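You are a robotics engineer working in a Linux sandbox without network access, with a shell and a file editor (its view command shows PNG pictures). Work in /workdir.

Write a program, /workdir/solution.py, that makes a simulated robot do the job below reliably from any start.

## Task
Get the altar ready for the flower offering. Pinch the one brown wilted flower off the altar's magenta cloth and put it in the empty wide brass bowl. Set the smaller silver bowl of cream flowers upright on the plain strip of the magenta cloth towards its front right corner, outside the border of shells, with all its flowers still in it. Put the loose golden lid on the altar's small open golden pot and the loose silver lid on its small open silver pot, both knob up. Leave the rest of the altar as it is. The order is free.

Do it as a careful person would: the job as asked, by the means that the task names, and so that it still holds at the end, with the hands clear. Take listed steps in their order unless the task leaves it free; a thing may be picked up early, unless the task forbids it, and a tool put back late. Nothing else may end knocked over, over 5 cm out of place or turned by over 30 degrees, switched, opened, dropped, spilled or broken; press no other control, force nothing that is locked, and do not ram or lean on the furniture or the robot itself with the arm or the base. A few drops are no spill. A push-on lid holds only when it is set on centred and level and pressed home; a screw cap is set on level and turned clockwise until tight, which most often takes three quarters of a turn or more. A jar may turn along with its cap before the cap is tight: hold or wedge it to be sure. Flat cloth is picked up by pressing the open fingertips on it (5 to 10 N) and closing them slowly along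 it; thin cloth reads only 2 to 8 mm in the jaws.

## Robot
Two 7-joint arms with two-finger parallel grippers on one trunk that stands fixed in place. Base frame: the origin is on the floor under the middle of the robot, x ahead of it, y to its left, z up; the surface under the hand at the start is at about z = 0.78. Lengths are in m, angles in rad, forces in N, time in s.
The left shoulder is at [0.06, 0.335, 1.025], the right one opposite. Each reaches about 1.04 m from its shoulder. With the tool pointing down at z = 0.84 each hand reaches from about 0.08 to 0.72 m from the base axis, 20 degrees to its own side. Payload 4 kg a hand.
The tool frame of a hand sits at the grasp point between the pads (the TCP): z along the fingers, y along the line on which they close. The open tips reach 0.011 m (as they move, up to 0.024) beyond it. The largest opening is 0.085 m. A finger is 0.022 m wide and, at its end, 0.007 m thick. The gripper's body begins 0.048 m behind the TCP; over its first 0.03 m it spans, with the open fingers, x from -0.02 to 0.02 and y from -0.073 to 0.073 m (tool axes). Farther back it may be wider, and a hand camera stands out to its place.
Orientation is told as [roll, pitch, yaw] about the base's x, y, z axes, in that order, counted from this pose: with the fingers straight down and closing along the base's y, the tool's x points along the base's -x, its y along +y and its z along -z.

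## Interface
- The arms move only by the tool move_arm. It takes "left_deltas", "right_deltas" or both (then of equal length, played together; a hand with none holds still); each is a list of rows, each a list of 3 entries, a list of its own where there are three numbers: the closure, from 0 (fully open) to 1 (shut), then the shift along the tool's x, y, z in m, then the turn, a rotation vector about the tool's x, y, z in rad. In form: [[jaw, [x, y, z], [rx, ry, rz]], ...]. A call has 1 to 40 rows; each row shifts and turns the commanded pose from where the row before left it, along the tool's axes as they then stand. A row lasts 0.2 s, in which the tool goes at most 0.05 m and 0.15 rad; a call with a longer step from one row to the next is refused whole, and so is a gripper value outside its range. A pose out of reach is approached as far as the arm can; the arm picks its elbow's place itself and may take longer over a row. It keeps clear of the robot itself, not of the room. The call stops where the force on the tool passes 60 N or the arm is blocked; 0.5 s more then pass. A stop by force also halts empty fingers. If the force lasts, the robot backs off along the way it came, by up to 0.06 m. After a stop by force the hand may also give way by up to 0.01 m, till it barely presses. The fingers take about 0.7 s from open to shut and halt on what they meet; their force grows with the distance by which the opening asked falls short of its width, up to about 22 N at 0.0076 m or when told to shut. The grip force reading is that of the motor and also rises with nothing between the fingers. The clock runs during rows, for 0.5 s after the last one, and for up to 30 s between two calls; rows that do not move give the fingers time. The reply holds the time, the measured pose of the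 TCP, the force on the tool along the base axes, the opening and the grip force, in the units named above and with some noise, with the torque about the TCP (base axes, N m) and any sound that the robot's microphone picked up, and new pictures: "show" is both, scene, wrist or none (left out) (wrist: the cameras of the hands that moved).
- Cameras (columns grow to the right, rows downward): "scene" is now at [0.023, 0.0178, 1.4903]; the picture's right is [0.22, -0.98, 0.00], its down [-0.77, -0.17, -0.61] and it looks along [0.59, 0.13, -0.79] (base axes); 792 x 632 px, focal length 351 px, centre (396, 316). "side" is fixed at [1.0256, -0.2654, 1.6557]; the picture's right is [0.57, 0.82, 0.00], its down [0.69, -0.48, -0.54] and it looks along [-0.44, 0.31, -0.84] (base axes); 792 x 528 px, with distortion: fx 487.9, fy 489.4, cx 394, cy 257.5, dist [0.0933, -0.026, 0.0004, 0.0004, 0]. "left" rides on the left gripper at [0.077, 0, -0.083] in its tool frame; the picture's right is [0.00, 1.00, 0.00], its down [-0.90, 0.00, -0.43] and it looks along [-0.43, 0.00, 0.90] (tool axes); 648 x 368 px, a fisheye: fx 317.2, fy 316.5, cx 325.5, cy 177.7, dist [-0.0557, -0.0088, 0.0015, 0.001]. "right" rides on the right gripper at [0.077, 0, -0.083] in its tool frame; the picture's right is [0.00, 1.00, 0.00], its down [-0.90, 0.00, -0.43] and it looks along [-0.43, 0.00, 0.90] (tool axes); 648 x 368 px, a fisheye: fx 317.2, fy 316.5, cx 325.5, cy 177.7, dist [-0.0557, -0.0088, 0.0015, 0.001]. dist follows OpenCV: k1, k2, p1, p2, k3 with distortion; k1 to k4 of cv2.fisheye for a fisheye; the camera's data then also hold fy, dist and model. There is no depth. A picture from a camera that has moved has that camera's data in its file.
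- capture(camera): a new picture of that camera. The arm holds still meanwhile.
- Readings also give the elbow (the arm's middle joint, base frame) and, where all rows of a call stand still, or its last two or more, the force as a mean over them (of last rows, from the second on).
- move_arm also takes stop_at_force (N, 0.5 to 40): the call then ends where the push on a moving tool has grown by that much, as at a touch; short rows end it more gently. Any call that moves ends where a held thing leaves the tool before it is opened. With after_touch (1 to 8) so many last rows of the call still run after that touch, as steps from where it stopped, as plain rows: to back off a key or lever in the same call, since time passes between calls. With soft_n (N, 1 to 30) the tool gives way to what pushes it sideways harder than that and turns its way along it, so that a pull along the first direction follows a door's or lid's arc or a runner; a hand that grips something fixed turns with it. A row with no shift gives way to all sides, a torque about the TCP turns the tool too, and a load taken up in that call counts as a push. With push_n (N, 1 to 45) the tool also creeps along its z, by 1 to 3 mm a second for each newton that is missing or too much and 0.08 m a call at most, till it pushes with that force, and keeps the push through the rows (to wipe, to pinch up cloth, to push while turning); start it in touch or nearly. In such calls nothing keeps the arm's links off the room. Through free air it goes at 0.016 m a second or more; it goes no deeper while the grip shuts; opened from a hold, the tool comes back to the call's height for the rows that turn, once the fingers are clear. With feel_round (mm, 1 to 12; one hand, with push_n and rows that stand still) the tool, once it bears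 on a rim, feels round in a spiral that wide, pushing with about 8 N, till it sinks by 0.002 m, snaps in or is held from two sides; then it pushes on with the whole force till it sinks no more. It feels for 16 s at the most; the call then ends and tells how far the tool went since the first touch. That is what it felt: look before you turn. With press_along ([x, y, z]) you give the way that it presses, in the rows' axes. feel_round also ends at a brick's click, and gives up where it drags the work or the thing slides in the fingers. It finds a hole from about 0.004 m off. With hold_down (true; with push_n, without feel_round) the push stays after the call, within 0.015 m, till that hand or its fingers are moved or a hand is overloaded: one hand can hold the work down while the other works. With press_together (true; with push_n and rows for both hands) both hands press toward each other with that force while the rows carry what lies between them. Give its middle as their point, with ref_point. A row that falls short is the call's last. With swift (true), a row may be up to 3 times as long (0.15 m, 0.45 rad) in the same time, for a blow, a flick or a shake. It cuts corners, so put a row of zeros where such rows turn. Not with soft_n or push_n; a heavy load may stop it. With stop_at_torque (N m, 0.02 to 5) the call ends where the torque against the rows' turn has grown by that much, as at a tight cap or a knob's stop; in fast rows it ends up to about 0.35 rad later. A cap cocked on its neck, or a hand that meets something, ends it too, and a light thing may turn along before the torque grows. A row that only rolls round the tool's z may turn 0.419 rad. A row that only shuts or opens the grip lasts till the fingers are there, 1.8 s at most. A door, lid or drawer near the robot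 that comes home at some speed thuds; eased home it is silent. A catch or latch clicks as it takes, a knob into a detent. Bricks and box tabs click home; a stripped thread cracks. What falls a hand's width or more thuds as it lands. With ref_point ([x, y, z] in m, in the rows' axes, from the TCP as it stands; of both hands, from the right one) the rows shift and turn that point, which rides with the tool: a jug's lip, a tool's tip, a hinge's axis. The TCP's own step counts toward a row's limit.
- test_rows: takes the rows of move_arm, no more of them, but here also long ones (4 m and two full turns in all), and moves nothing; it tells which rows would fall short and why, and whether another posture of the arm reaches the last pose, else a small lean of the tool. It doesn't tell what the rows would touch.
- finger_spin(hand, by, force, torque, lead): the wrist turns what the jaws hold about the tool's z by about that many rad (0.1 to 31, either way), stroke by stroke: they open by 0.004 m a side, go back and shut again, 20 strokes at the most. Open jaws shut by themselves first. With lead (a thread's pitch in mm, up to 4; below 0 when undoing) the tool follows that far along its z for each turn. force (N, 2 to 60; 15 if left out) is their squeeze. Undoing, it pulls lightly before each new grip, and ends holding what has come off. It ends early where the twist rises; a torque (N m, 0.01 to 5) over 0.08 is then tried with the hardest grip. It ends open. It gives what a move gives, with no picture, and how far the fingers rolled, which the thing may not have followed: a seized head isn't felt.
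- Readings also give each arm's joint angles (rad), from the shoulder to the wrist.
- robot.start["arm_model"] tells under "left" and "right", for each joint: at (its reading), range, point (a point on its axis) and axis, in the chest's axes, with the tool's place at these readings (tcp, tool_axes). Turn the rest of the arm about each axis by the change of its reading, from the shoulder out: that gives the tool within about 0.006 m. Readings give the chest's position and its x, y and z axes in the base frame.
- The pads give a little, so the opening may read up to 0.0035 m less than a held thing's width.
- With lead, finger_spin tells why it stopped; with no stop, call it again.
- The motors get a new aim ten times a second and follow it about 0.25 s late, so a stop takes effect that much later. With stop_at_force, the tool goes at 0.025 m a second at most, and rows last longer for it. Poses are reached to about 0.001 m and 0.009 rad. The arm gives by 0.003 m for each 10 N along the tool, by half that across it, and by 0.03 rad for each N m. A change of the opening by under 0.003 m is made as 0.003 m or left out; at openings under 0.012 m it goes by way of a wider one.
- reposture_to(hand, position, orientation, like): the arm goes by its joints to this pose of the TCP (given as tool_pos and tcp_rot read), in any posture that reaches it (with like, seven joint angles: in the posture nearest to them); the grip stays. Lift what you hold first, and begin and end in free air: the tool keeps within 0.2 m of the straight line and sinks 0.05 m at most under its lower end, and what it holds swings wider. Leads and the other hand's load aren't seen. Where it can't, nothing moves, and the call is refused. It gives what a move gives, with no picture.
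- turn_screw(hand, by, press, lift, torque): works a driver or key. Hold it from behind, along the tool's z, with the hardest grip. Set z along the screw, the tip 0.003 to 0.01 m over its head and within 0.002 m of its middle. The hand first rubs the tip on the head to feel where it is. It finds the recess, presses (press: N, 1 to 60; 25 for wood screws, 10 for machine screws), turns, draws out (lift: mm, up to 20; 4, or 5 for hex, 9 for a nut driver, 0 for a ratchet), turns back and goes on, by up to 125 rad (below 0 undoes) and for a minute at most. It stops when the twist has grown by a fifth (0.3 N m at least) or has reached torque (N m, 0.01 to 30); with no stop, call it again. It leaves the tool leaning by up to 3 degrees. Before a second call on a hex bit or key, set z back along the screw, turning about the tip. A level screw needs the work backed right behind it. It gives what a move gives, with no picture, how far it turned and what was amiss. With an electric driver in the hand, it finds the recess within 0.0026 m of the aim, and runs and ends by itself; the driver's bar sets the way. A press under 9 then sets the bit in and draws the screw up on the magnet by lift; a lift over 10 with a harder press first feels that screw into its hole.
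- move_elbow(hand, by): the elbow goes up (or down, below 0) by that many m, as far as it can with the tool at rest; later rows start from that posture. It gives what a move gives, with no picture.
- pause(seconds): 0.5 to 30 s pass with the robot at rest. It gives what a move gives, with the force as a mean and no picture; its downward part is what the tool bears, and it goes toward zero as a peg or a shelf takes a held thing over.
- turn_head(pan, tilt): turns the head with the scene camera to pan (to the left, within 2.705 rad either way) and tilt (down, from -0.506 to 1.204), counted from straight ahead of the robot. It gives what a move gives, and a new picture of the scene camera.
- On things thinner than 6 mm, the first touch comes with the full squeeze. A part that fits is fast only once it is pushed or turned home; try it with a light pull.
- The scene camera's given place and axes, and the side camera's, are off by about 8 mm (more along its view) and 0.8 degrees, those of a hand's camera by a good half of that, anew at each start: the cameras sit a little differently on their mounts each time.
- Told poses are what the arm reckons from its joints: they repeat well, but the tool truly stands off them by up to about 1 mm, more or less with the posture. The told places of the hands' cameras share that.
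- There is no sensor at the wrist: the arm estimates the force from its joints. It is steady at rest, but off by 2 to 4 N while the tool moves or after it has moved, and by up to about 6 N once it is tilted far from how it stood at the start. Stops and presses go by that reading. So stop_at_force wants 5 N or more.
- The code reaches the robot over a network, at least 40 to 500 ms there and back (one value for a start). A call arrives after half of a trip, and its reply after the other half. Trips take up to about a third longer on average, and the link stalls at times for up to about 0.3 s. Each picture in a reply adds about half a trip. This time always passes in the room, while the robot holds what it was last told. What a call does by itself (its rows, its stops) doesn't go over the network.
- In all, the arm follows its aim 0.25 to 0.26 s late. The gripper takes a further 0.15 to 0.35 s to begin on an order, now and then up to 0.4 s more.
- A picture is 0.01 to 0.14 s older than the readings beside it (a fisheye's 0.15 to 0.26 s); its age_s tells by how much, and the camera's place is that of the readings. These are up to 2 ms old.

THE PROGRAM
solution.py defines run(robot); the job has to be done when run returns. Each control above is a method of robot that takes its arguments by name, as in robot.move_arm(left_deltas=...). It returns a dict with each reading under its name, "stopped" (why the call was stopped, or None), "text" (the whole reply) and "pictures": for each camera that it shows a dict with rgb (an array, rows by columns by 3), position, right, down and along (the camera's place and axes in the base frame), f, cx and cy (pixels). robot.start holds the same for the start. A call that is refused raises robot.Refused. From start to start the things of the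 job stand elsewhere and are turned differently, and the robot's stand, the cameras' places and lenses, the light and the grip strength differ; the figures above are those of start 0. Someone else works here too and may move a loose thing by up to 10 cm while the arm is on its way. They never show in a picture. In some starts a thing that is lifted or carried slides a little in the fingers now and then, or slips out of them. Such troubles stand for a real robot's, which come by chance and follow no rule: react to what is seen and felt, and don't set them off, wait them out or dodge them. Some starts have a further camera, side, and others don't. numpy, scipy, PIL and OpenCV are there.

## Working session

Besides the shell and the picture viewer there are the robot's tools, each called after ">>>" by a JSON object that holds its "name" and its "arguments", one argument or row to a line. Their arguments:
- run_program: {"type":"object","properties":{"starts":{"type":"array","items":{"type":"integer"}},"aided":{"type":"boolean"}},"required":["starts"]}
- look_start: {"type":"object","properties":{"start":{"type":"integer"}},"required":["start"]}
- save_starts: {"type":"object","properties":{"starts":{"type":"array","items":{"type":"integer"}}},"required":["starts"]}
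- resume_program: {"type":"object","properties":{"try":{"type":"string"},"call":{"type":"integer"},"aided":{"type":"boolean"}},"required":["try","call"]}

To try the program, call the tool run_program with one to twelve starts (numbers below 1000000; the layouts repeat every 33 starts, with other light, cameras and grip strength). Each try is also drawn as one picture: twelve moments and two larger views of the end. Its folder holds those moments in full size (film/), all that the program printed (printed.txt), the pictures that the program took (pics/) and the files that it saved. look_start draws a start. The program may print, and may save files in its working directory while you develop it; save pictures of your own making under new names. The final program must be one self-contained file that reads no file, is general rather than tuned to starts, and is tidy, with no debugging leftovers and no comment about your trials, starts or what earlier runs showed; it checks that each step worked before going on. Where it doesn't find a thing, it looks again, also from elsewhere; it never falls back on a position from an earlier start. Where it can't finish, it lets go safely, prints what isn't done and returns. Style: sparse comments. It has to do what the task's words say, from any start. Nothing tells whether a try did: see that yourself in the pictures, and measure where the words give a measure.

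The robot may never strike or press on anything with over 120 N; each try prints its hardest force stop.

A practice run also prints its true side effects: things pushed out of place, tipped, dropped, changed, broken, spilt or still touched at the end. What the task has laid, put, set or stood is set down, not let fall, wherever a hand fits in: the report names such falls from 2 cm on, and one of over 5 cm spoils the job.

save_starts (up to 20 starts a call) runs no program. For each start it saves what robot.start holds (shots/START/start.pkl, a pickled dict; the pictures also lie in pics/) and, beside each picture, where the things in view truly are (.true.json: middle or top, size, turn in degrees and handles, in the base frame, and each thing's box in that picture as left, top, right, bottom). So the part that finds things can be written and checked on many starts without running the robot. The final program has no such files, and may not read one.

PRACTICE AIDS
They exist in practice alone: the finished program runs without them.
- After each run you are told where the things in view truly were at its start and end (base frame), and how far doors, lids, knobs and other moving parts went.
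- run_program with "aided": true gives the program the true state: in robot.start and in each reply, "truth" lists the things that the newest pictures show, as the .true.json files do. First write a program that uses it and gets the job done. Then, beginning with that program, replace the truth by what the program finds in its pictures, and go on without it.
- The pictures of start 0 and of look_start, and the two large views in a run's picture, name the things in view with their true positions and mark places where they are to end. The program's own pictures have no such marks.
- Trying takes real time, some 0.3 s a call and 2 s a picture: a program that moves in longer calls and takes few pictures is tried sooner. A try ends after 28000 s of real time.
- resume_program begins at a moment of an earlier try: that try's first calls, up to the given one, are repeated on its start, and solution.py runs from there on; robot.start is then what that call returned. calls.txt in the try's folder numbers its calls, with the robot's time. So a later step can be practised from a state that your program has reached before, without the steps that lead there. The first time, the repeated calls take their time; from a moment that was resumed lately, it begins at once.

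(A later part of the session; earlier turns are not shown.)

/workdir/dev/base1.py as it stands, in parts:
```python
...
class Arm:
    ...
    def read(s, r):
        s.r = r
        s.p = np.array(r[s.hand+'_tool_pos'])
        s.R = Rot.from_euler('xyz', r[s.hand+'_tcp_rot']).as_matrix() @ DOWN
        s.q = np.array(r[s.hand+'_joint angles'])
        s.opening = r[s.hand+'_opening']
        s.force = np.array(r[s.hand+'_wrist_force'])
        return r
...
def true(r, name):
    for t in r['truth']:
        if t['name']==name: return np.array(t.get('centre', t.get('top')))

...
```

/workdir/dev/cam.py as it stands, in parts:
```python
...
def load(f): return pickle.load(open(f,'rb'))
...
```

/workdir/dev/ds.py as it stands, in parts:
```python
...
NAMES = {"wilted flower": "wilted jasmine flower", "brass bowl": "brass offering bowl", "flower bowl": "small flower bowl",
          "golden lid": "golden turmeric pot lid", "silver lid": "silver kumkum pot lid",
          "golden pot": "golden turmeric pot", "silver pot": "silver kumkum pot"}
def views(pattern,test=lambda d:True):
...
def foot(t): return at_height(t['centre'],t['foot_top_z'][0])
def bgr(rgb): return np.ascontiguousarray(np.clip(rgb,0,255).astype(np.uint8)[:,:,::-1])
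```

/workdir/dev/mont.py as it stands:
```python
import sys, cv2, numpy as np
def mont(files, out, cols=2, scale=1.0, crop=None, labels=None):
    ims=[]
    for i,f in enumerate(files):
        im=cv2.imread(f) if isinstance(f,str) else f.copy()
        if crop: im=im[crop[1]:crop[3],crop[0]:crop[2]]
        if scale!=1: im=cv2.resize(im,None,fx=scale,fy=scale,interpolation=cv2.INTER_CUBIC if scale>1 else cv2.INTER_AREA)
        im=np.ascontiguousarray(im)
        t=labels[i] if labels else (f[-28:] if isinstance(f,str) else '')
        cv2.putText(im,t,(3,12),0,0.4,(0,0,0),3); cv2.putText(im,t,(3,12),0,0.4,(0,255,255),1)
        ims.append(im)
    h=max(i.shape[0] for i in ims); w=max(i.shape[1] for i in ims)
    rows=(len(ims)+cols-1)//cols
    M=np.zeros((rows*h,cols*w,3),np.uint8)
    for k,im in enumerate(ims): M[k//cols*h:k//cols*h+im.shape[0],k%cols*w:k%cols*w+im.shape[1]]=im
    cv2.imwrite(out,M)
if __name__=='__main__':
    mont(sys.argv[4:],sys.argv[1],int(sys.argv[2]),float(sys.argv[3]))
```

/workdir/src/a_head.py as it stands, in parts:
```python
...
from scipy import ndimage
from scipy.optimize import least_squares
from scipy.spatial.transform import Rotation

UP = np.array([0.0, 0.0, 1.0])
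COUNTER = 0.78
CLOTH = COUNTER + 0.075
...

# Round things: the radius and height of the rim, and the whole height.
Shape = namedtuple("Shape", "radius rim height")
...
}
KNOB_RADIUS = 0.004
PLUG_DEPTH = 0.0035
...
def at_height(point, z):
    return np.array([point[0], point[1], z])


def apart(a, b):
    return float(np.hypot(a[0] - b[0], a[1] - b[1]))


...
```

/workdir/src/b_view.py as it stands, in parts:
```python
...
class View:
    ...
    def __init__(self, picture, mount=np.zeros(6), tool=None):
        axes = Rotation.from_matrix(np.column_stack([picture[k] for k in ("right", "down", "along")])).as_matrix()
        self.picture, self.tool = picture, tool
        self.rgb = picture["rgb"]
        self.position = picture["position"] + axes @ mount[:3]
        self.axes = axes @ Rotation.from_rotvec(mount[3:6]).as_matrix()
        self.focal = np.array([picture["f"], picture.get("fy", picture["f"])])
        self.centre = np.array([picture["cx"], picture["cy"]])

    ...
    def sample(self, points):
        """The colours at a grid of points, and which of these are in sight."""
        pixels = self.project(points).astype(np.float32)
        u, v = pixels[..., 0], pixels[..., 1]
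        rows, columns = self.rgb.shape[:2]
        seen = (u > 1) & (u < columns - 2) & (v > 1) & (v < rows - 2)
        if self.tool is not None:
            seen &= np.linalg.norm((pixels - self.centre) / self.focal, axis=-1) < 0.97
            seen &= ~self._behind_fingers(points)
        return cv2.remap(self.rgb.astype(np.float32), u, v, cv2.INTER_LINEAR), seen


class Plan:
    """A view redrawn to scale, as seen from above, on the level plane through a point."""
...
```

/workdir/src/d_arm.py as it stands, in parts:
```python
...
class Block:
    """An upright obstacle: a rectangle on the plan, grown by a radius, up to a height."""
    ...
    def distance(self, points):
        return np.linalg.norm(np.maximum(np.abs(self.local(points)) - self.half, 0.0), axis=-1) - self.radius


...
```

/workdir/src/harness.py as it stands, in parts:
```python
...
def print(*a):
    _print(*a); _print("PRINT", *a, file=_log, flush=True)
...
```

View /workdir/pics/m.png

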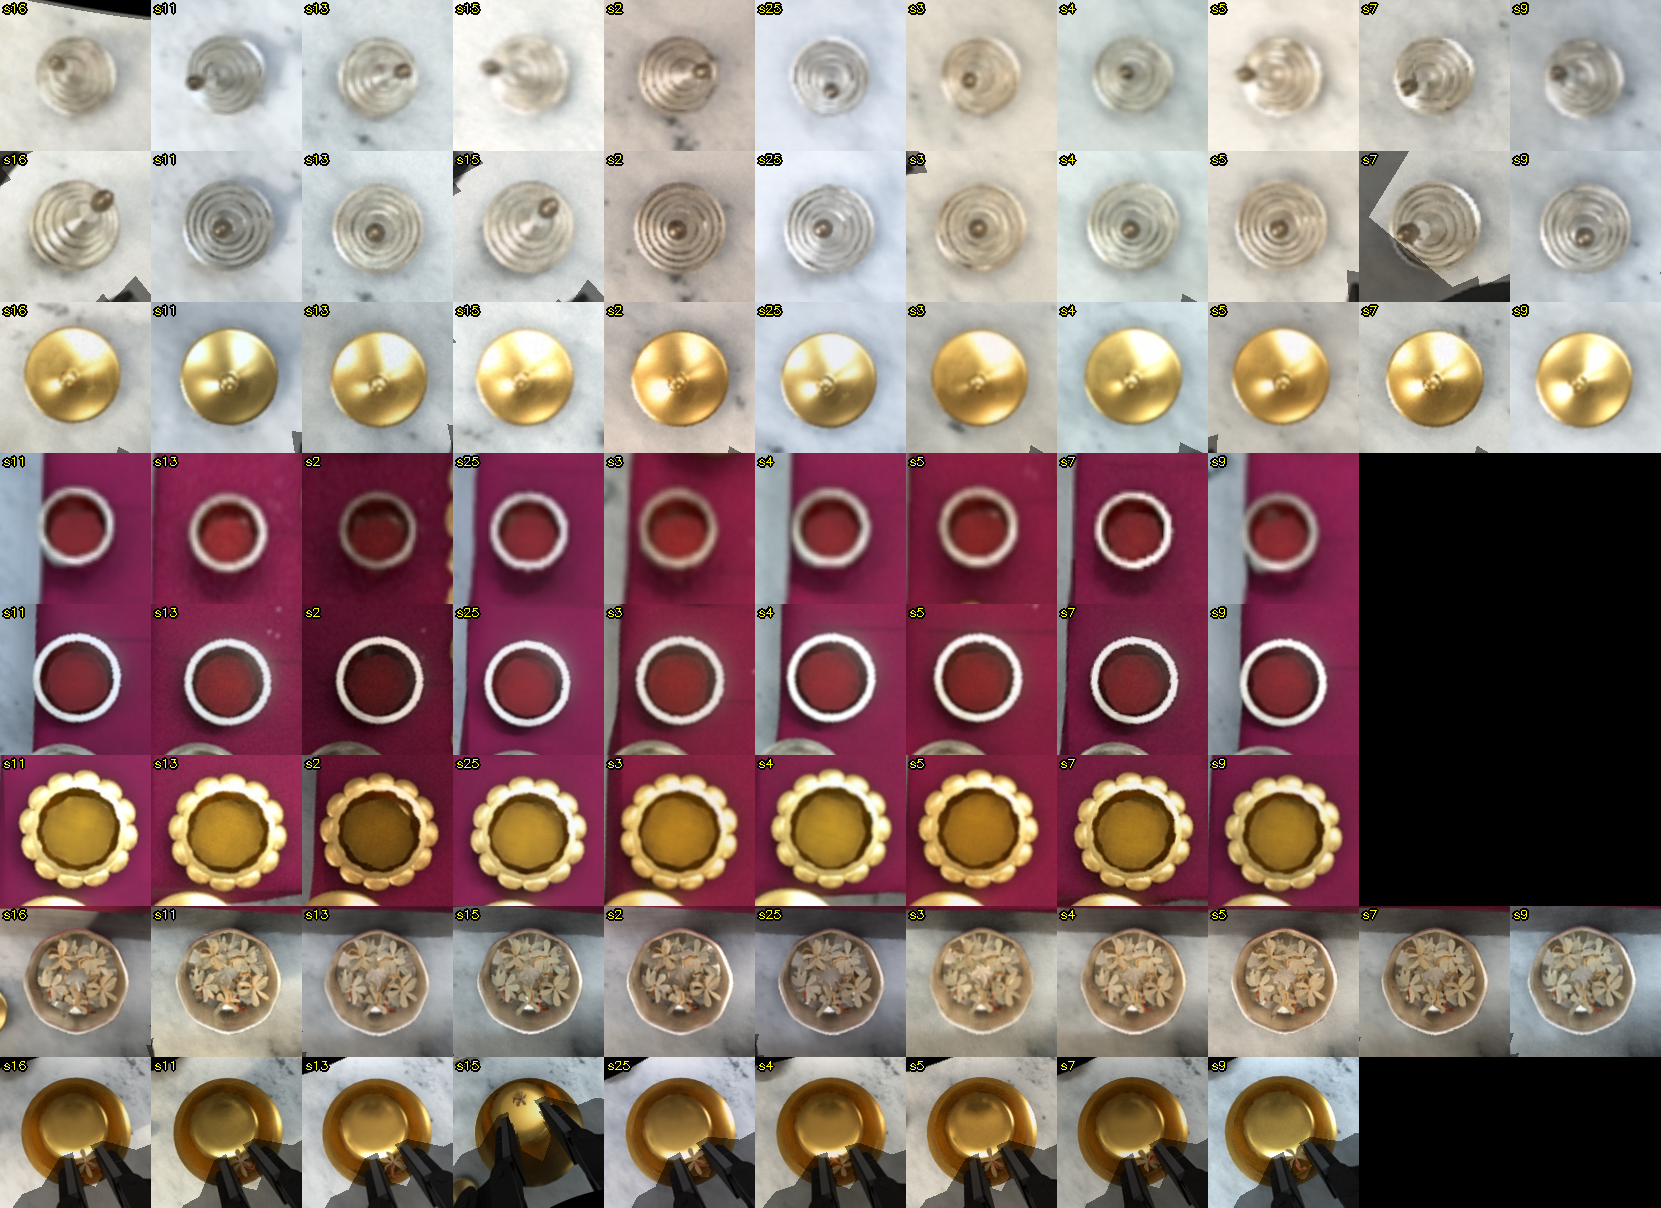

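```bash
cd /workdir && python3 - <<'E'
import re
s=open('src/b_view.py').read()
s=s.replace('self.rgb = picture["rgb"]','self.rgb = picture["rgb"].astype(np.float32)').replace('cv2.remap(self.rgb.astype(np.float32), u, v, cv2.INTER_LINEAR)','cv2.remap(self.rgb, u, v, cv2.INTER_CUBIC).clip(0)')
open('src/b_view.py','w').write(s)
s=open('src/a_head.py').read()
s=s.replace('from scipy.optimize import least_squares\n','from scipy.optimize import least_squares, minimize\n')
open('src/a_head.py','w').write(s)
E
cat > dev/prof.py <<'E'
exec(open('/workdir/dev/ds.py').read())
A=np.linspace(0,2*np.pi,72,endpoint=False); D=np.stack([np.cos(A),np.sin(A),0*A],-1)
def unroll(v,p,R,Z): return v.sample(p+R[None,:,None]*D[:,None]+Z[None,:,None]*UP)
def sym(v,p,R,Z):
    c,s=unroll(v,p,R,Z); g=np.diff(np.log(c+20),axis=1)*(s[:,1:]&s[:,:-1])[...,None]
    return np.sum(g.mean(0)**2)
R=np.arange(.007,.024,.00025)
seen=set(); ims=[]
for v in views('010_* 008_start16',lambda d:d['where'][:2]==['close_in','cover'] and d['tool'][2]>.03):
    if 'silver lid' not in v.true: continue
    p=foot(v.true['silver lid']); p[2]=COUNTER
    if np.linalg.norm(v.tool[0]-p)>.125: continue
    Zf=lambda k: .004+k*np.maximum(.021-R,0)
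    r=minimize(lambda x:-sym(v,p+[x[0]/1e3,x[1]/1e3,0],R,Zf(x[2]/10)),[0,0,5],method='Nelder-Mead',options=dict(initial_simplex=np.array([0,0,5])+np.vstack([np.zeros(3),np.eye(3)*.7]),xatol=.02))
    print(v.tag,r.x.round(2),round(-r.fun,4),'oblique',round(apart(v.position,p)/(v.position[2]-p[2]),2))
    c,s=unroll(v,p+[r.x[0]/1e3,r.x[1]/1e3,0],R,Zf(r.x[2]/10)); ims.append(bgr(c))
mont(ims,'/workdir/pics/m.png',7,3)
E
python3 dev/prof.py
```

```text
008s16v021 [ 0.69 -0.4   5.44] 0.1056 oblique 0.47
010s11v021 [ 0.4  -1.06  7.04] 0.2032 oblique 0.09
010s13v021 [-0.63  1.46  2.44] 0.0439 oblique 0.06
010s15v033 [-0.87  0.24 10.44] 0.0408 oblique 0.34
010s2v033 [-0.49 -0.25  5.25] 0.2877 oblique 0.05
010s25v021 [-1.07  0.62  5.87] 0.0742 oblique 0.07
010s25v026 [-1.71  0.82  6.02] 0.0978 oblique 0.07
010s3v033 [-0.42  0.69 14.  ] 0.0294 oblique 0.04
010s3v039 [ 0.5  -0.12  4.83] 0.0255 oblique 0.04
010s4v021 [ 0.48 -0.61 12.03] 0.0454 oblique 0.07
010s5v021 [0.24 1.08 4.61] 0.0807 oblique 0.06
010s7v026 [-0.04 -0.16  6.07] 0.1307 oblique 0.36
010s7v027 [ 0.11 -0.59  5.22] 0.1281 oblique 0.06
010s7v033 [-0.99  0.25  5.48] 0.1255 oblique 0.06
010s9v021 [-1.24 -0.18  8.9 ] 0.0733 oblique 0.11
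```

View /workdir/pics/m.png

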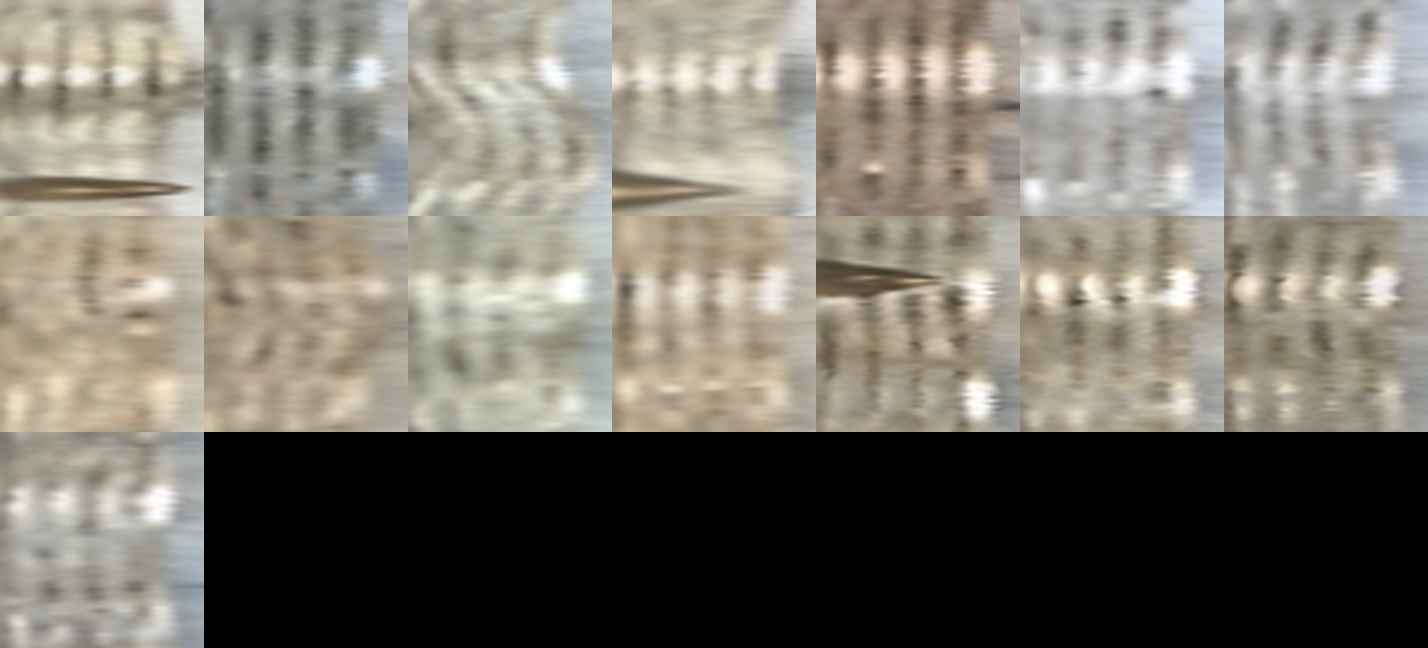

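```bash
cd /workdir && python3 - <<'E'
exec(open('/workdir/dev/ds.py').read())
ims=[];labs=[]
for run in ('010_start5','010_start3','010_start9','008_start16'):
    V=list(views(run,lambda d:'cover' in d['where'] and 'survey' not in d['where']))
    k=[i for i,v in enumerate(V) if .052<v.tool[2]<.06 or (run[2]=='8' and i==4)][0]
    for v in V[k-3:k+1]:
        ims.append(bgr(v.rgb)[40:340,175:475]); labs.append(v.tag+' '+str(v.true.get('silver lid',{}).get('tilt')))
mont(ims,'/workdir/pics/m.png',4,1.15,labels=labs)
E
```

```text
(no output)
```

View /workdir/pics/m.png

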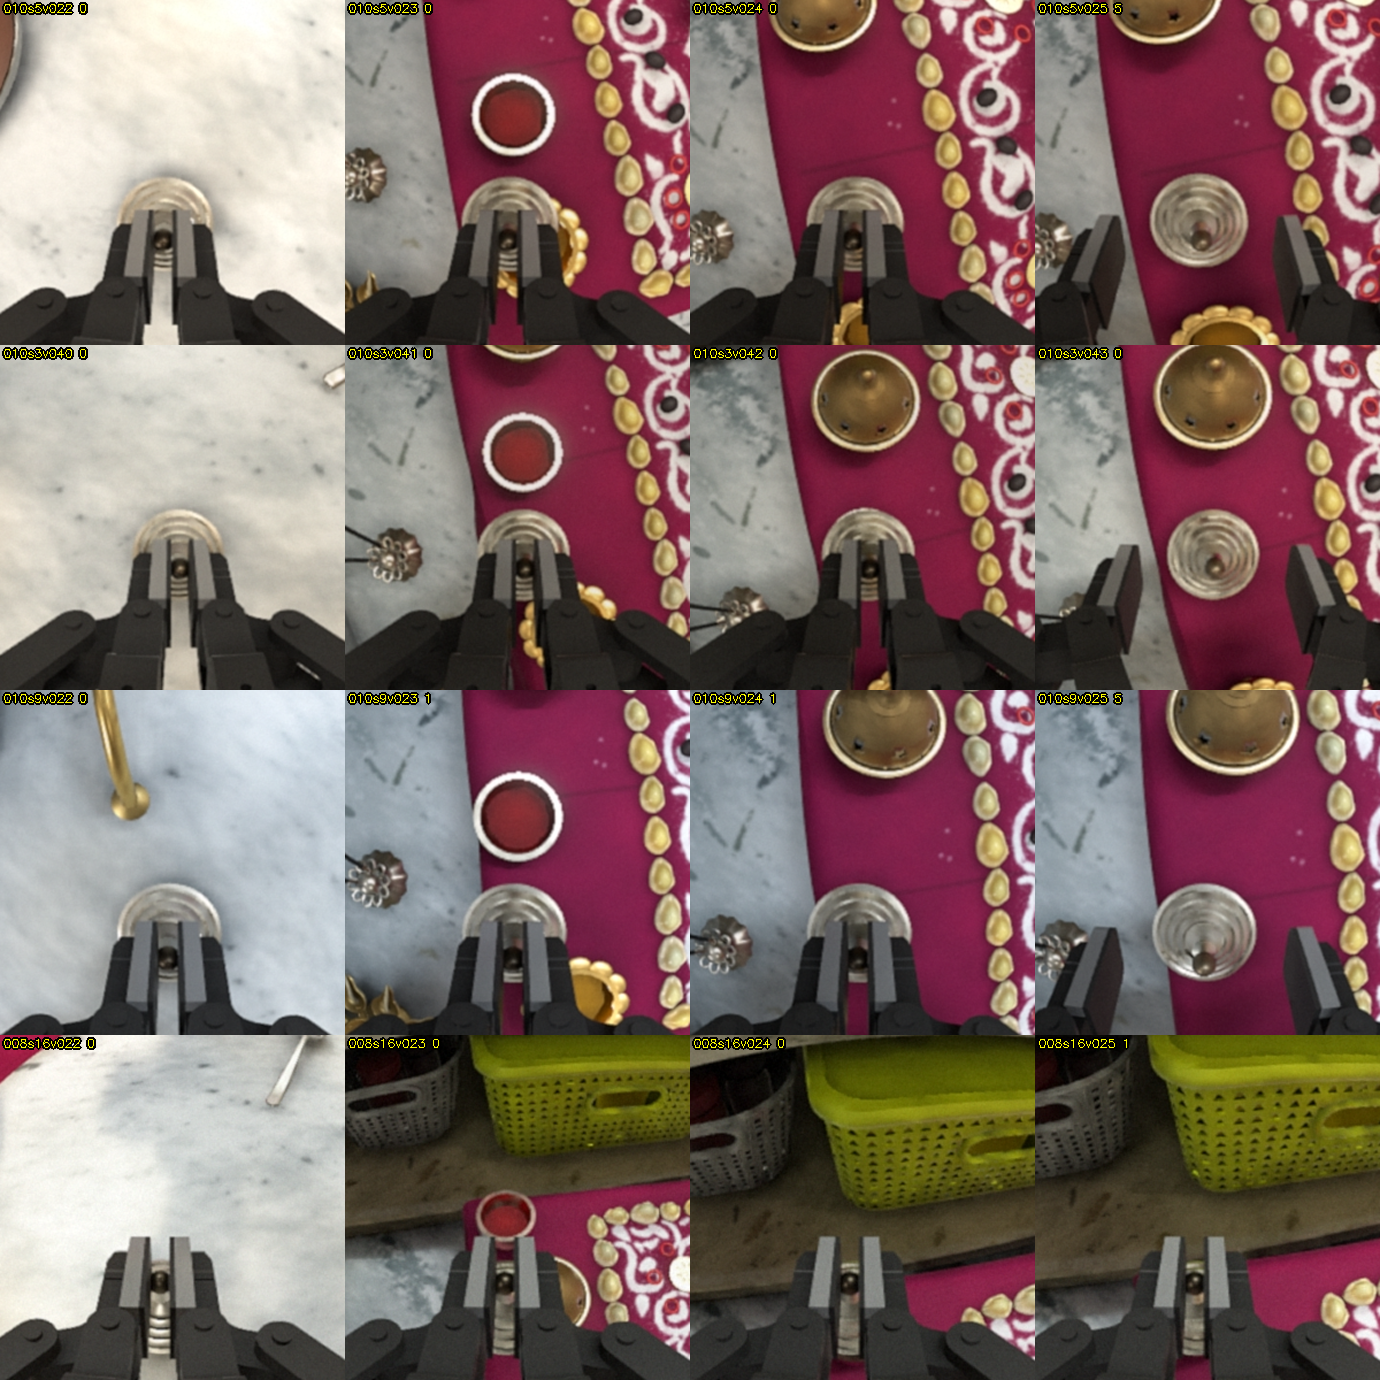

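```bash
cd /workdir && python3 - <<'E'
exec(open('/workdir/dev/ds.py').read())
ims=[];labs=[]
for run in ('010_start2','010_start15'):
    V=list(views(run,lambda d:d['hand']=='scene' or (d['where'][:2]==['view_from','survey'] and 'attempt' not in d['where'] and d['tool'][0][2]>1.1)))
    for k in (0,1):
      for v in V:
        pl=Plan(v,[.83,-.05,CLOTH],.42,.002); im=bgr(pl.rgb); im[~pl.seen]//=2
        r,g,b=np.moveaxis(np.log(pl.rgb+12),-1,0)
        if k: im=bgr(np.dstack([(r-g>.55)&(g-b<-.2),(r-g>.55),(r-g>.55)])*255.)
        ims.append(im); labs.append(v.tag)
mont(ims,'/workdir/pics/m.png',6,0.75,labels=labs)
E
```

```text
(no output)
```

View /workdir/pics/m.png

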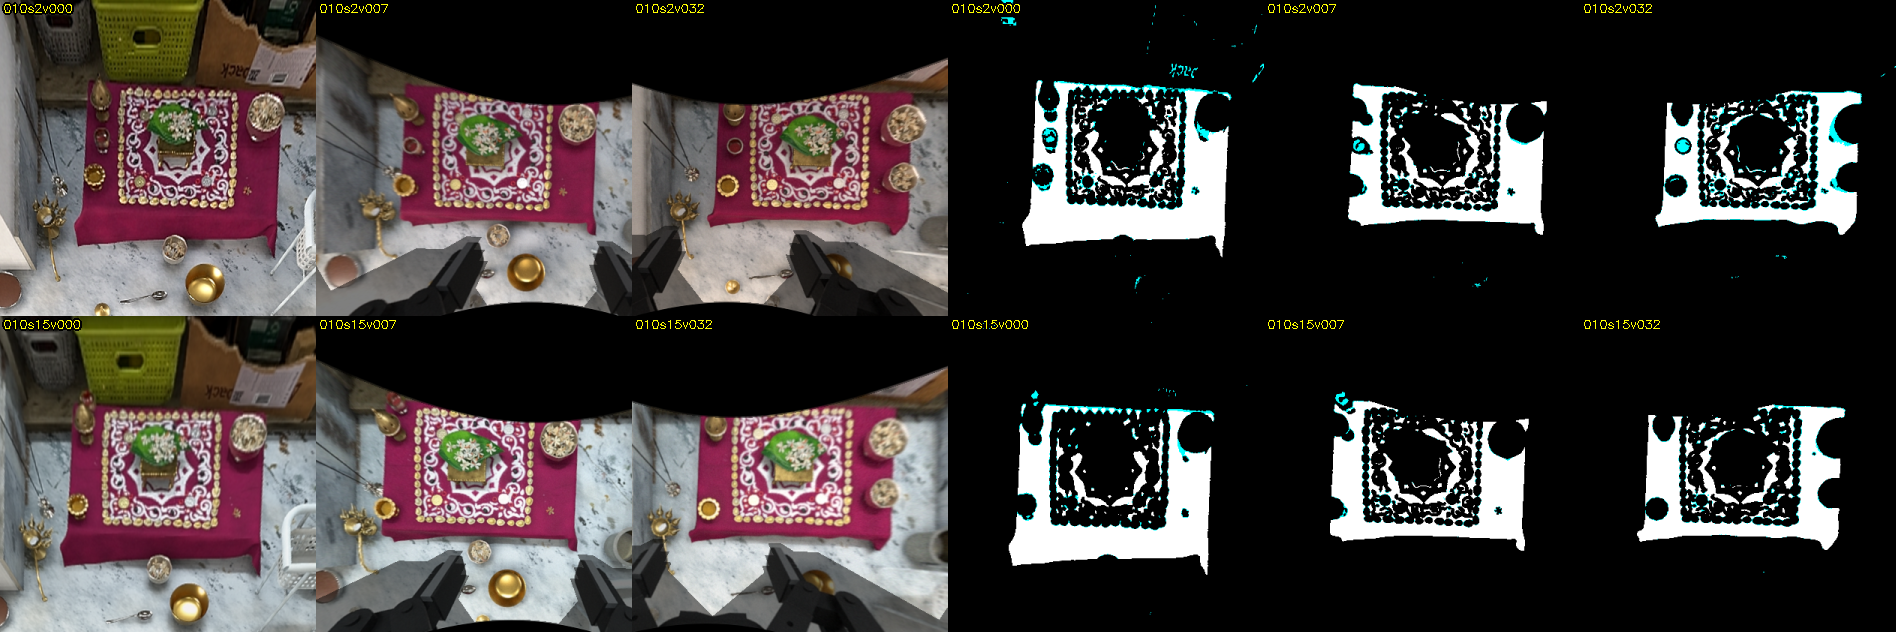

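```bash
cd /workdir && cat > src/c_find.py <<'E'
# ---------------------------------------------------------------- finding things

def tints(rgb):
    """How red and how yellow colours are, whatever their brightness."""
    red, green, blue = np.moveaxis(np.log(rgb + 12), -1, 0)
    return red - green, green - blue


def is_cloth(rgb):
    red, yellow = tints(rgb)
    return (red > 0.55) & (yellow < -0.2)


def roundness(plan, radius):
    """For each place on a plan, how much of a circle round it runs along edges."""
    shades = np.log(cv2.GaussianBlur(plan.rgb, (0, 0), 0.8) + 20)
    slopes = cv2.Sobel(shades, -1, 1, 0) + 1j * cv2.Sobel(shades, -1, 0, 1)
    edges = (slopes ** 2).sum(axis=2) + 6 * (slopes[..., 0] - slopes[..., 2]) ** 2
    seen = ndimage.minimum_filter(plan.seen, 3)
    edges *= seen / (np.abs(edges) + 0.05)
    span = np.arange(-int(radius / plan.step) - 3, int(radius / plan.step) + 4)
    around = span[None, :] + 1j * span[:, None]
    ring = np.exp(-(np.abs(around) - radius / plan.step) ** 2)
    ring /= ring.sum()
    along = fftconvolve(edges, ring * np.exp(-2j * np.angle(around)), "same").real
    return along / np.maximum(fftconvolve(seen, ring, "same"), 0.7)


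def unroll(view, foot, radii, heights):
    """The colours on circles about an upright axis, by angle and circle, and which are in sight."""
    angles = np.linspace(0, 2 * np.pi, 72, endpoint=False)[:, None]
    circles = np.broadcast_arrays(radii * np.cos(angles), radii * np.sin(angles), heights)
    return view.sample(foot + np.stack(circles, axis=-1))


def symmetry(view, name, foot):
    """How sharply the circles of a round thing line up about this foot."""
    shape = SHAPES[name]
    radii = np.arange(shape.inner - 0.003, shape.radius + 0.003, 0.0005)
    rgb, seen = unroll(view, foot, radii, shape.rim + shape.slope * np.maximum(shape.radius - radii, 0))
    steps = np.diff(np.log(rgb + 20), axis=1) * (seen[:, 1:] & seen[:, :-1])[..., None]
    return np.sum(np.mean(steps, axis=0) ** 2) + 4 * np.sum(np.mean(steps[..., 0] - steps[..., 2], axis=0) ** 2)


def best_near(point, merit, steps=(0.001, 0.0004, 0.00015)):
    """The place of greatest merit on the level round a point."""
    for step, span in zip(steps, (range(-3, 4), range(-1, 2), range(-1, 2))):
        point = max((point + step * np.array([i, j, 0.0]) for i in span for j in span), key=merit)
    return point


def knob_darkness(view, knob):
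    """How much darker a ball at this place is than what is seen round it."""
    across = np.linalg.svd((knob - view.position)[None])[2][1:]
    angles = np.linspace(0, 2 * np.pi, 24, endpoint=False)
    spokes = np.column_stack([np.cos(angles), np.sin(angles)]) @ across
    rgb, _ = view.sample(knob + KNOB_RADIUS * np.array([0.6, 0.8, 1.2, 1.4])[:, None, None] * spokes)
    shades = np.log(rgb + 20).mean(axis=2)
    return float(np.mean(np.minimum(shades[2:].mean(axis=0) - shades[:2].mean(axis=0), 0.4)))
E
python3 - <<'E'
s=open('/workdir/src/a_head.py').read()
a=s.index('# Round things'); b=s.index('KNOB_RADIUS')
s=s[:a]+'''# Round things: the rim's radius and height, the whole height, the innermost clear circle, and the rise towards it.
Shape = namedtuple("Shape", "radius rim height inner slope")
SHAPES = {
    "wilted flower": Shape(0.010, 0.003, 0.006, 0.010, 0.0),
    "brass bowl": Shape(0.054, 0.043, 0.044, 0.054, 0.0),
    "flower bowl": Shape(0.0345, 0.034, 0.035, 0.0335, 0.0),
    "golden lid": Shape(0.022, 0.004, 0.0245, 0.022, 0.0),
    "silver lid": Shape(0.021, 0.004, 0.039, 0.012, 0.57),
    "golden pot": Shape(0.026, 0.025, 0.026, 0.019, 0.0),
    "silver pot": Shape(0.020, 0.025, 0.026, 0.0165, 0.0),
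}
'''+s[b:]
s=s.replace('least_squares, minimize\n','least_squares\nfrom scipy.signal import fftconvolve\n')
open('/workdir/src/a_head.py','w').write(s)
E
cat > dev/cands.py <<'E'
exec(open('/workdir/dev/ds.py').read())
import time
out=[]
for v in views(sys.argv[1],lambda d:d['where'][0] in('close_in',) or (d['where'][:2]==['view_from','survey'] and 'attempt' not in d['where'])):
    g=v.d['goal']; altar=Block(g + [0.077, 0.197, 0], CLOTH, 0.0, (0.182, 0.265), -0.035)
    for name,shape in SHAPES.items():
        if name=='wilted flower': continue
        level=CLOTH if 'pot' in name else COUNTER
        hgt=v.position[2]-level-shape.rim
        pl=Plan(v,at_height(v.position,level+shape.rim),min(hgt*1.15,.4),.001 if shape.radius<.03 else .0015)
        sc=roundness(pl,shape.inner if 'pot' in name else shape.radius)
        inside=altar.distance(pl.points)<=0
        sc[inside!=(level==CLOTH)]=0
        sc[np.linalg.norm(pl.points[...,:2]-v.position[:2],axis=-1)>hgt]=0
        pk=np.argwhere((sc==ndimage.maximum_filter(sc,21))&(sc>.2))
        t=v.d['last'].get(NAMES[name]); hit=False
        for i,j in pk:
            p=at_height(pl.points[i,j],level)
            ci,si=unroll(v,p,np.linspace(.2,.85,8)*min(shape.radius,shape.inner if 'pot' in name else 1),shape.rim); co,so=unroll(v,p,shape.radius+np.array([.004,.007,.01]),shape.rim)
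            if si.mean()<.2 or so.mean()<.2: continue
            mi,mo=np.median(ci[si],0),np.median(co[so],0)
            ok=t is not None and apart(t[0],p)<.012; hit|=ok
            q=best_near(p,lambda f:symmetry(v,name,f)) if ok or name=='silver lid' else p
            kd=0
            if name=='silver lid':
                k=best_near(q+.035*UP,lambda k:knob_darkness(v,k)); kd=knob_darkness(v,k)
            out.append(dict(tag=v.tag,name=name,ok=ok,p=q,score=sc[i,j],ri=tints(mi)[0],yi=tints(mi)[1],ro=tints(mo)[0],yo=tints(mo)[1],br=np.log(mi.sum()/mo.sum()),kd=kd,hgt=hgt,err=(q-t[0])[:2]*1000 if ok else None,seen=so.mean()))
        if t and not hit and apart(t[0],v.position)<hgt*.95 and abs(t[2][0]-level)<.003:
            co,so=unroll(v,at_height(t[0],level),shape.radius+np.array([.002,.003]),shape.rim)
            if so.mean()>.7: print('MISSED',v.tag,name,round(so.mean(),2))
pickle.dump(out,open(sys.argv[2],'wb'))
E
(time python3 dev/cands.py "010_start1? 010_start25 008_start16" dev/c1.pkl) & (python3 dev/cands.py "010_start?" dev/c2.pkl); wait
python3 - <<'E'
import pickle,numpy as np
C=pickle.load(open('/workdir/dev/c1.pkl','rb'))+pickle.load(open('/workdir/dev/c2.pkl','rb'))
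K=['score','ri','yi','ro','yo','br','kd']
for n in dict.fromkeys(c['name'] for c in C):
    T=[c for c in C if c['name']==n and c['ok'] and c['seen']>.6]; F=sorted([c for c in C if c['name']==n and not c['ok']],key=lambda c:-c['score'])
    print('==',n,len(T),len(F),' '.join(f"{k} {min(c[k] for c in T):.2f}..{max(c[k] for c in T):.2f}" for k in K))
    for lab,S in (('near',[c for c in T if c['hgt']<.22]),('far',[c for c in T if c['hgt']>=.22])):
        E=np.array([c['err'] for c in S]); print('  ',lab,len(S),'mean',E.mean(0).round(1),'sd',E.std(0).round(1),'max',abs(E).max(0).round(1))
    print('   low true',[(c['tag'],round(c['score'],2)) for c in sorted(T,key=lambda c:c['score'])[:3]])
    for c in F[:4]: print('   F',c['tag'],c['p'][:2].round(2),' '.join(f"{k} {c[k]:.2f}" for k in K))
E
```

```text
== brass bowl 41 1661 score 0.50..1.00 ri 0.14..0.32 yi 0.59..0.76 ro -0.09..0.10 yo -0.06..0.15 br -0.80..-0.19 kd 0.00..0.00
   near 8 mean [-0.  -0.2] sd [0.3 1.1] max [0.7 2.4]
   far 33 mean [0.2 0.4] sd [1.3 2. ] max [3.4 7.5]
   low true [('010s2v031', np.float64(0.5)), ('010s13v019', np.float64(0.63)), ('010s5v018', np.float64(0.91))]
   F 010s4v018 [0.5  0.36] score 0.89 ri 0.26 yi 0.19 ro -0.05 yo 0.02 br -0.88 kd 0.00
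   F 010s15v030 [0.5  0.41] score 0.88 ri 0.29 yi 0.18 ro -0.02 yo 0.02 br -0.84 kd 0.00
   F 010s3v030 [0.5  0.36] score 0.88 ri 0.36 yi 0.24 ro 0.03 yo 0.06 br -0.89 kd 0.00
   F 010s11v018 [0.5  0.45] score 0.85 ri 0.24 yi 0.12 ro -0.06 yo -0.05 br -0.88 kd 0.00
== flower bowl 36 2505 score 0.61..0.95 ri 0.05..0.17 yi 0.13..0.28 ro -0.07..0.07 yo -0.06..0.08 br -0.24..0.48 kd 0.00..0.00
   near 14 mean [ 0.2 -0.6] sd [1.6 1.4] max [4.3 4.3]
   far 22 mean [-0.1 -0.2] sd [1.1 1.4] max [3.1 4. ]
   low true [('010s25v008', np.float64(0.61)), ('008s16v008', np.float64(0.63)), ('010s11v007', np.float64(0.83))]
   F 010s4v009 [ 0.52 -0.18] score 0.93 ri 0.26 yi 0.72 ro 0.52 yo 1.37 br 0.64 kd 0.00
   F 010s13v009 [ 0.5  -0.13] score 0.91 ri 0.23 yi 0.66 ro 0.48 yo 1.35 br 0.69 kd 0.00
   F 010s11v009 [ 0.52 -0.08] score 0.91 ri 0.21 yi 0.68 ro 0.44 yo 1.29 br 0.57 kd 0.00
   F 010s3v006 [ 0.49 -0.19] score 0.90 ri 0.23 yi 0.71 ro 0.46 yo 1.18 br 1.03 kd 0.00
== golden lid 58 4842 score 0.75..0.98 ri 0.08..0.24 yi 0.39..0.59 ro -0.08..0.05 yo -0.06..0.07 br -0.43..-0.08 kd 0.00..0.00
   near 17 mean [0.1 0.1] sd [1.3 1.1] max [3.9 2.8]
   far 41 mean [-0.1 -0.3] sd [1.4 1.5] max [5.1 5.8]
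   low true [('008s16v011', np.float64(0.75)), ('010s15v005', np.float64(0.84)), ('008s16v020', np.float64(0.86))]
   F 010s7v026 [0.31 0.39] score 0.90 ri 0.05 yi 0.13 ro 0.01 yo 0.03 br -0.26 kd 0.00
   F 010s15v033 [0.42 0.35] score 0.89 ri 0.03 yi 0.09 ro -0.01 yo 0.01 br -0.21 kd 0.00
   F 010s4v021 [0.41 0.13] score 0.86 ri 0.00 yi 0.09 ro -0.05 yo 0.01 br -0.24 kd 0.00
   F 010s13v021 [0.42 0.02] score 0.86 ri 0.01 yi 0.08 ro -0.04 yo -0.01 br -0.21 kd 0.00
== silver lid 48 5000 score 0.46..0.90 ri -0.02..0.10 yi 0.01..0.15 ro -0.07..0.05 yo -0.05..0.08 br -0.37..-0.06 kd 0.18..0.40
   near 16 mean [-0.4 -0.1] sd [0.8 0.6] max [1.9 1.3]
   far 32 mean [-0.5 -0.1] sd [1.6 2.3] max [3.7 6.6]
   low true [('010s9v005', np.float64(0.46)), ('008s16v005', np.float64(0.55)), ('010s15v030', np.float64(0.59))]
   F 010s25v020 [0.43 0.06] score 0.98 ri 0.16 yi 0.45 ro -0.04 yo -0.05 br -0.41 kd 0.18
   F 010s2v032 [0.46 0.1 ] score 0.97 ri 0.21 yi 0.50 ro 0.06 yo 0.05 br -0.10 kd 0.17
   F 010s4v019 [0.58 0.07] score 0.96 ri 0.14 yi 0.52 ro -0.07 yo -0.02 br -0.40 kd 0.23
   F 010s11v018 [0.48 0.29] score 0.96 ri 0.13 yi 0.48 ro -0.04 yo -0.02 br -0.36 kd 0.11
== golden pot 33 3723 score 0.63..0.98 ri 0.23..0.36 yi 0.90..1.09 ro 0.07..1.16 yo -0.60..0.28 br -0.17..0.57 kd 0.00..0.00
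   near 11 mean [-0.4 -0. ] sd [0.9 0.9] max [1.6 1.8]
   far 22 mean [-0.7 -0.5] sd [1.9 2.3] max [6.6 8.1]
   low true [('010s2v007', np.float64(0.63)), ('010s15v007', np.float64(0.79)), ('010s5v007', np.float64(0.79))]
   F 010s11v023 [0.83 0.22] score 0.96 ri 0.80 yi -0.12 ro 1.00 yo -0.64 br -0.13 kd 0.00
   F 010s4v023 [0.82 0.12] score 0.96 ri 0.79 yi -0.04 ro 1.02 yo -0.55 br -0.06 kd 0.00
   F 010s7v035 [0.8  0.21] score 0.96 ri 0.81 yi -0.02 ro 1.04 yo -0.53 br -0.04 kd 0.00
   F 010s13v023 [0.84 0.15] score 0.95 ri 0.77 yi -0.03 ro 1.03 yo -0.55 br -0.06 kd 0.00
== silver pot 19 4062 score 0.97..0.99 ri 0.79..0.97 yi -0.13..0.05 ro 0.35..1.22 yo -0.67..0.11 br -0.12..0.10 kd 0.00..0.00
   near 10 mean [-0.4  0.2] sd [0.9 1.3] max [2.  3.5]
   far 9 mean [-0.9  0.3] sd [1.1 1. ] max [2.6 2.3]
   low true [('008s16v023', np.float64(0.97)), ('010s2v032', np.float64(0.97)), ('010s25v020', np.float64(0.97))]
   F 010s4v020 [0.71 0.11] score 0.96 ri 0.25 yi 1.00 ro 0.26 yo 0.29 br -0.02 kd 0.00
   F 010s25v020 [0.73 0.2 ] score 0.95 ri 0.25 yi 0.93 ro 0.35 yo 0.13 br 0.02 kd 0.00
   F 010s13v020 [0.71 0.15] score 0.95 ri 0.27 yi 1.02 ro 0.31 yo 0.26 br -0.04 kd 0.00
   F 010s3v032 [0.76 0.12] score 0.95 ri 0.33 yi 1.08 ro 0.30 yo 0.33 br -0.03 kd 0.00
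real	3m20.038s
user	3m15.190s
sys	0m2.489s
```

```bash
cd /workdir && python3 - <<'E'
import pickle,numpy as np
C=pickle.load(open('/workdir/dev/c1.pkl','rb'))+pickle.load(open('/workdir/dev/c2.pkl','rb'))
K=['score','ri','yi','ro','yo','br','kd','seen']
f={'brass bowl':lambda c:c['yi']>.45 and c['ri']<.55 and c['yo']<.3,
'flower bowl':lambda c:c['ri']<.3 and .04<c['yi']<.38 and c['br']>-.55 and c['yo']<.3,
'golden lid':lambda c:.3<c['yi']<.78 and c['ri']<.4 and c['yo']<.3,
'silver lid':lambda c:c['ri']<.22 and c['yi']<.27 and c['br']>-.55 and c['kd']>.1 and c['yo']<.3,
'golden pot':lambda c:c['yi']>.78,
'silver pot':lambda c:c['ri']>.55 and c['yi']>-.3}
for n in f:
    F=sorted([c for c in C if c['name']==n and not c['ok'] and f[n](c)],key=lambda c:-c['score'])
    print(n,'true rejected',[c['tag'] for c in C if c['name']==n and c['ok'] and c['seen']>.6 and not f[n](c)])
    for c in F[:7 if 'lid' in n else 4]: print('   F',c['tag'],c['p'][:2].round(2),' '.join(f"{k} {c[k]:.2f}" for k in K))
print(sorted((round(c['score'],2),round(c['kd'],2)) for c in C if c['name']=='silver lid' and c['ok'] and c['seen']>.6).__repr__().replace('np.float64','')[:400])
E
```

```text
brass bowl true rejected []
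   F 010s3v030 [ 0.47 -0.16] score 0.66 ri 0.17 yi 0.51 ro 0.02 yo 0.07 br -0.39 kd 0.00 seen 0.78
   F 010s15v031 [ 0.49 -0.11] score 0.65 ri 0.17 yi 0.47 ro -0.01 yo 0.02 br -0.30 kd 0.00 seen 1.00
   F 010s3v031 [ 0.47 -0.16] score 0.65 ri 0.20 yi 0.55 ro 0.02 yo 0.05 br -0.20 kd 0.00 seen 1.00
   F 010s25v019 [ 0.51 -0.07] score 0.62 ri 0.20 yi 0.58 ro 0.05 yo 0.08 br -0.25 kd 0.00 seen 1.00
flower bowl true rejected []
   F 010s25v007 [ 0.64 -0.43] score 0.70 ri 0.05 yi 0.09 ro -0.00 yo 0.01 br -0.14 kd 0.00 seen 0.76
   F 010s25v033 [0.66 0.21] score 0.64 ri -0.00 yi 0.19 ro 0.94 yo -0.50 br 1.01 kd 0.00 seen 0.56
   F 010s13v006 [ 0.6  -0.05] score 0.64 ri 0.10 yi 0.15 ro -0.02 yo -0.02 br -0.39 kd 0.00 seen 1.00
   F 010s9v007 [ 0.64 -0.44] score 0.64 ri -0.02 yi 0.10 ro 0.01 yo 0.02 br 0.29 kd 0.00 seen 1.00
golden lid true rejected []
   F 010s5v019 [0.77 0.34] score 0.60 ri 0.14 yi 0.34 ro 0.06 yo 0.20 br 0.70 kd 0.00 seen 0.50
   F 010s25v007 [0.75 0.26] score 0.58 ri 0.29 yi 0.66 ro 1.08 yo -0.36 br 0.76 kd 0.00 seen 1.00
   F 010s9v028 [0.67 0.25] score 0.57 ri 0.15 yi 0.47 ro 0.61 yo -0.13 br 0.61 kd 0.00 seen 0.61
   F 008s16v029 [0.71 0.21] score 0.56 ri 0.17 yi 0.54 ro -0.01 yo 0.08 br 0.11 kd 0.00 seen 0.61
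   F 010s2v013 [ 0.65 -0.1 ] score 0.55 ri 0.18 yi 0.43 ro 0.96 yo -0.44 br 0.55 kd 0.00 seen 1.00
   F 010s2v040 [0.68 0.16] score 0.53 ri 0.24 yi 0.53 ro 0.03 yo 0.08 br -0.04 kd 0.00 seen 0.57
   F 010s3v007 [ 0.65 -0.61] score 0.53 ri 0.16 yi 0.41 ro 0.08 yo 0.13 br -0.76 kd 0.00 seen 1.00
silver lid true rejected []
   F 010s2v032 [ 1.02 -0.1 ] score 0.67 ri 0.13 yi -0.03 ro 0.28 yo -0.06 br 0.25 kd 0.15 seen 0.74
   F 008s16v020 [ 1.07 -0.05] score 0.65 ri 0.13 yi -0.03 ro 0.24 yo 0.13 br 0.25 kd 0.13 seen 0.94
   F 010s5v020 [ 1.07 -0.05] score 0.64 ri 0.15 yi 0.01 ro 0.25 yo 0.23 br 0.22 kd 0.18 seen 1.00
   F 010s5v011 [ 0.55 -0.01] score 0.63 ri 0.11 yi 0.17 ro 0.06 yo 0.10 br -0.45 kd 0.15 seen 0.62
   F 010s11v020 [ 1.02 -0.  ] score 0.61 ri 0.04 yi -0.10 ro 0.21 yo -0.17 br 0.28 kd 0.15 seen 0.74
   F 010s13v006 [ 0.5  -0.01] score 0.60 ri 0.04 yi 0.05 ro -0.02 yo -0.01 br -0.47 kd 0.18 seen 1.00
   F 010s15v007 [1.02 0.  ] score 0.59 ri 0.06 yi -0.05 ro 0.02 yo 0.19 br 0.37 kd 0.35 seen 0.92
golden pot true rejected []
   F 010s7v007 [0.71 0.18] score 0.65 ri 0.30 yi 1.01 ro 1.19 yo -0.59 br 0.57 kd 0.00 seen 1.00
   F 010s11v007 [0.9  0.02] score 0.42 ri -0.48 yi 1.08 ro -0.01 yo 0.14 br -0.36 kd 0.00 seen 1.00
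   F 010s13v007 [ 0.9  -0.03] score 0.42 ri -0.45 yi 1.08 ro 0.02 yo 0.13 br -0.38 kd 0.00 seen 1.00
   F 010s3v007 [ 0.9  -0.08] score 0.42 ri -0.42 yi 1.05 ro 0.03 yo 0.21 br -0.38 kd 0.00 seen 1.00
silver pot true rejected []
   F 010s3v041 [0.93 0.03] score 0.54 ri 0.61 yi -0.10 ro 0.12 yo 0.15 br -0.43 kd 0.00 seen 0.54
   F 010s2v008 [ 0.76 -0.21] score 0.49 ri 0.67 yi -0.26 ro 0.32 yo 0.03 br -0.12 kd 0.00 seen 0.65
   F 010s11v007 [ 0.94 -0.15] score 0.44 ri 0.55 yi -0.13 ro 0.79 yo -0.26 br 0.06 kd 0.00 seen 0.68
   F 010s3v007 [0.87 0.02] score 0.42 ri 0.85 yi -0.23 ro 0.25 yo 0.15 br -0.49 kd 0.00 seen 1.00
[((0.46), 0.18), ((0.55), 0.4), ((0.59), 0.39), ((0.59), 0.39), ((0.61), 0.39), ((0.61), 0.39), ((0.63), 0.33), ((0.65), 0.39), ((0.68), 0.39), ((0.69), 0.37), ((0.71), 0.22), ((0.73), 0.38), ((0.74), 0.35), ((0.74), 0.4), ((0.75), 0.31), ((0.75), 0.35), ((0.77), 0.37), ((0.77), 0.38), ((0.78), 0.36), ((0.78), 0.39), ((0.79), 0.4), ((0.8), 0.37), ((0.8), 0.39), ((0.81), 0.38), ((0.81), 0.4), ((0.8
```

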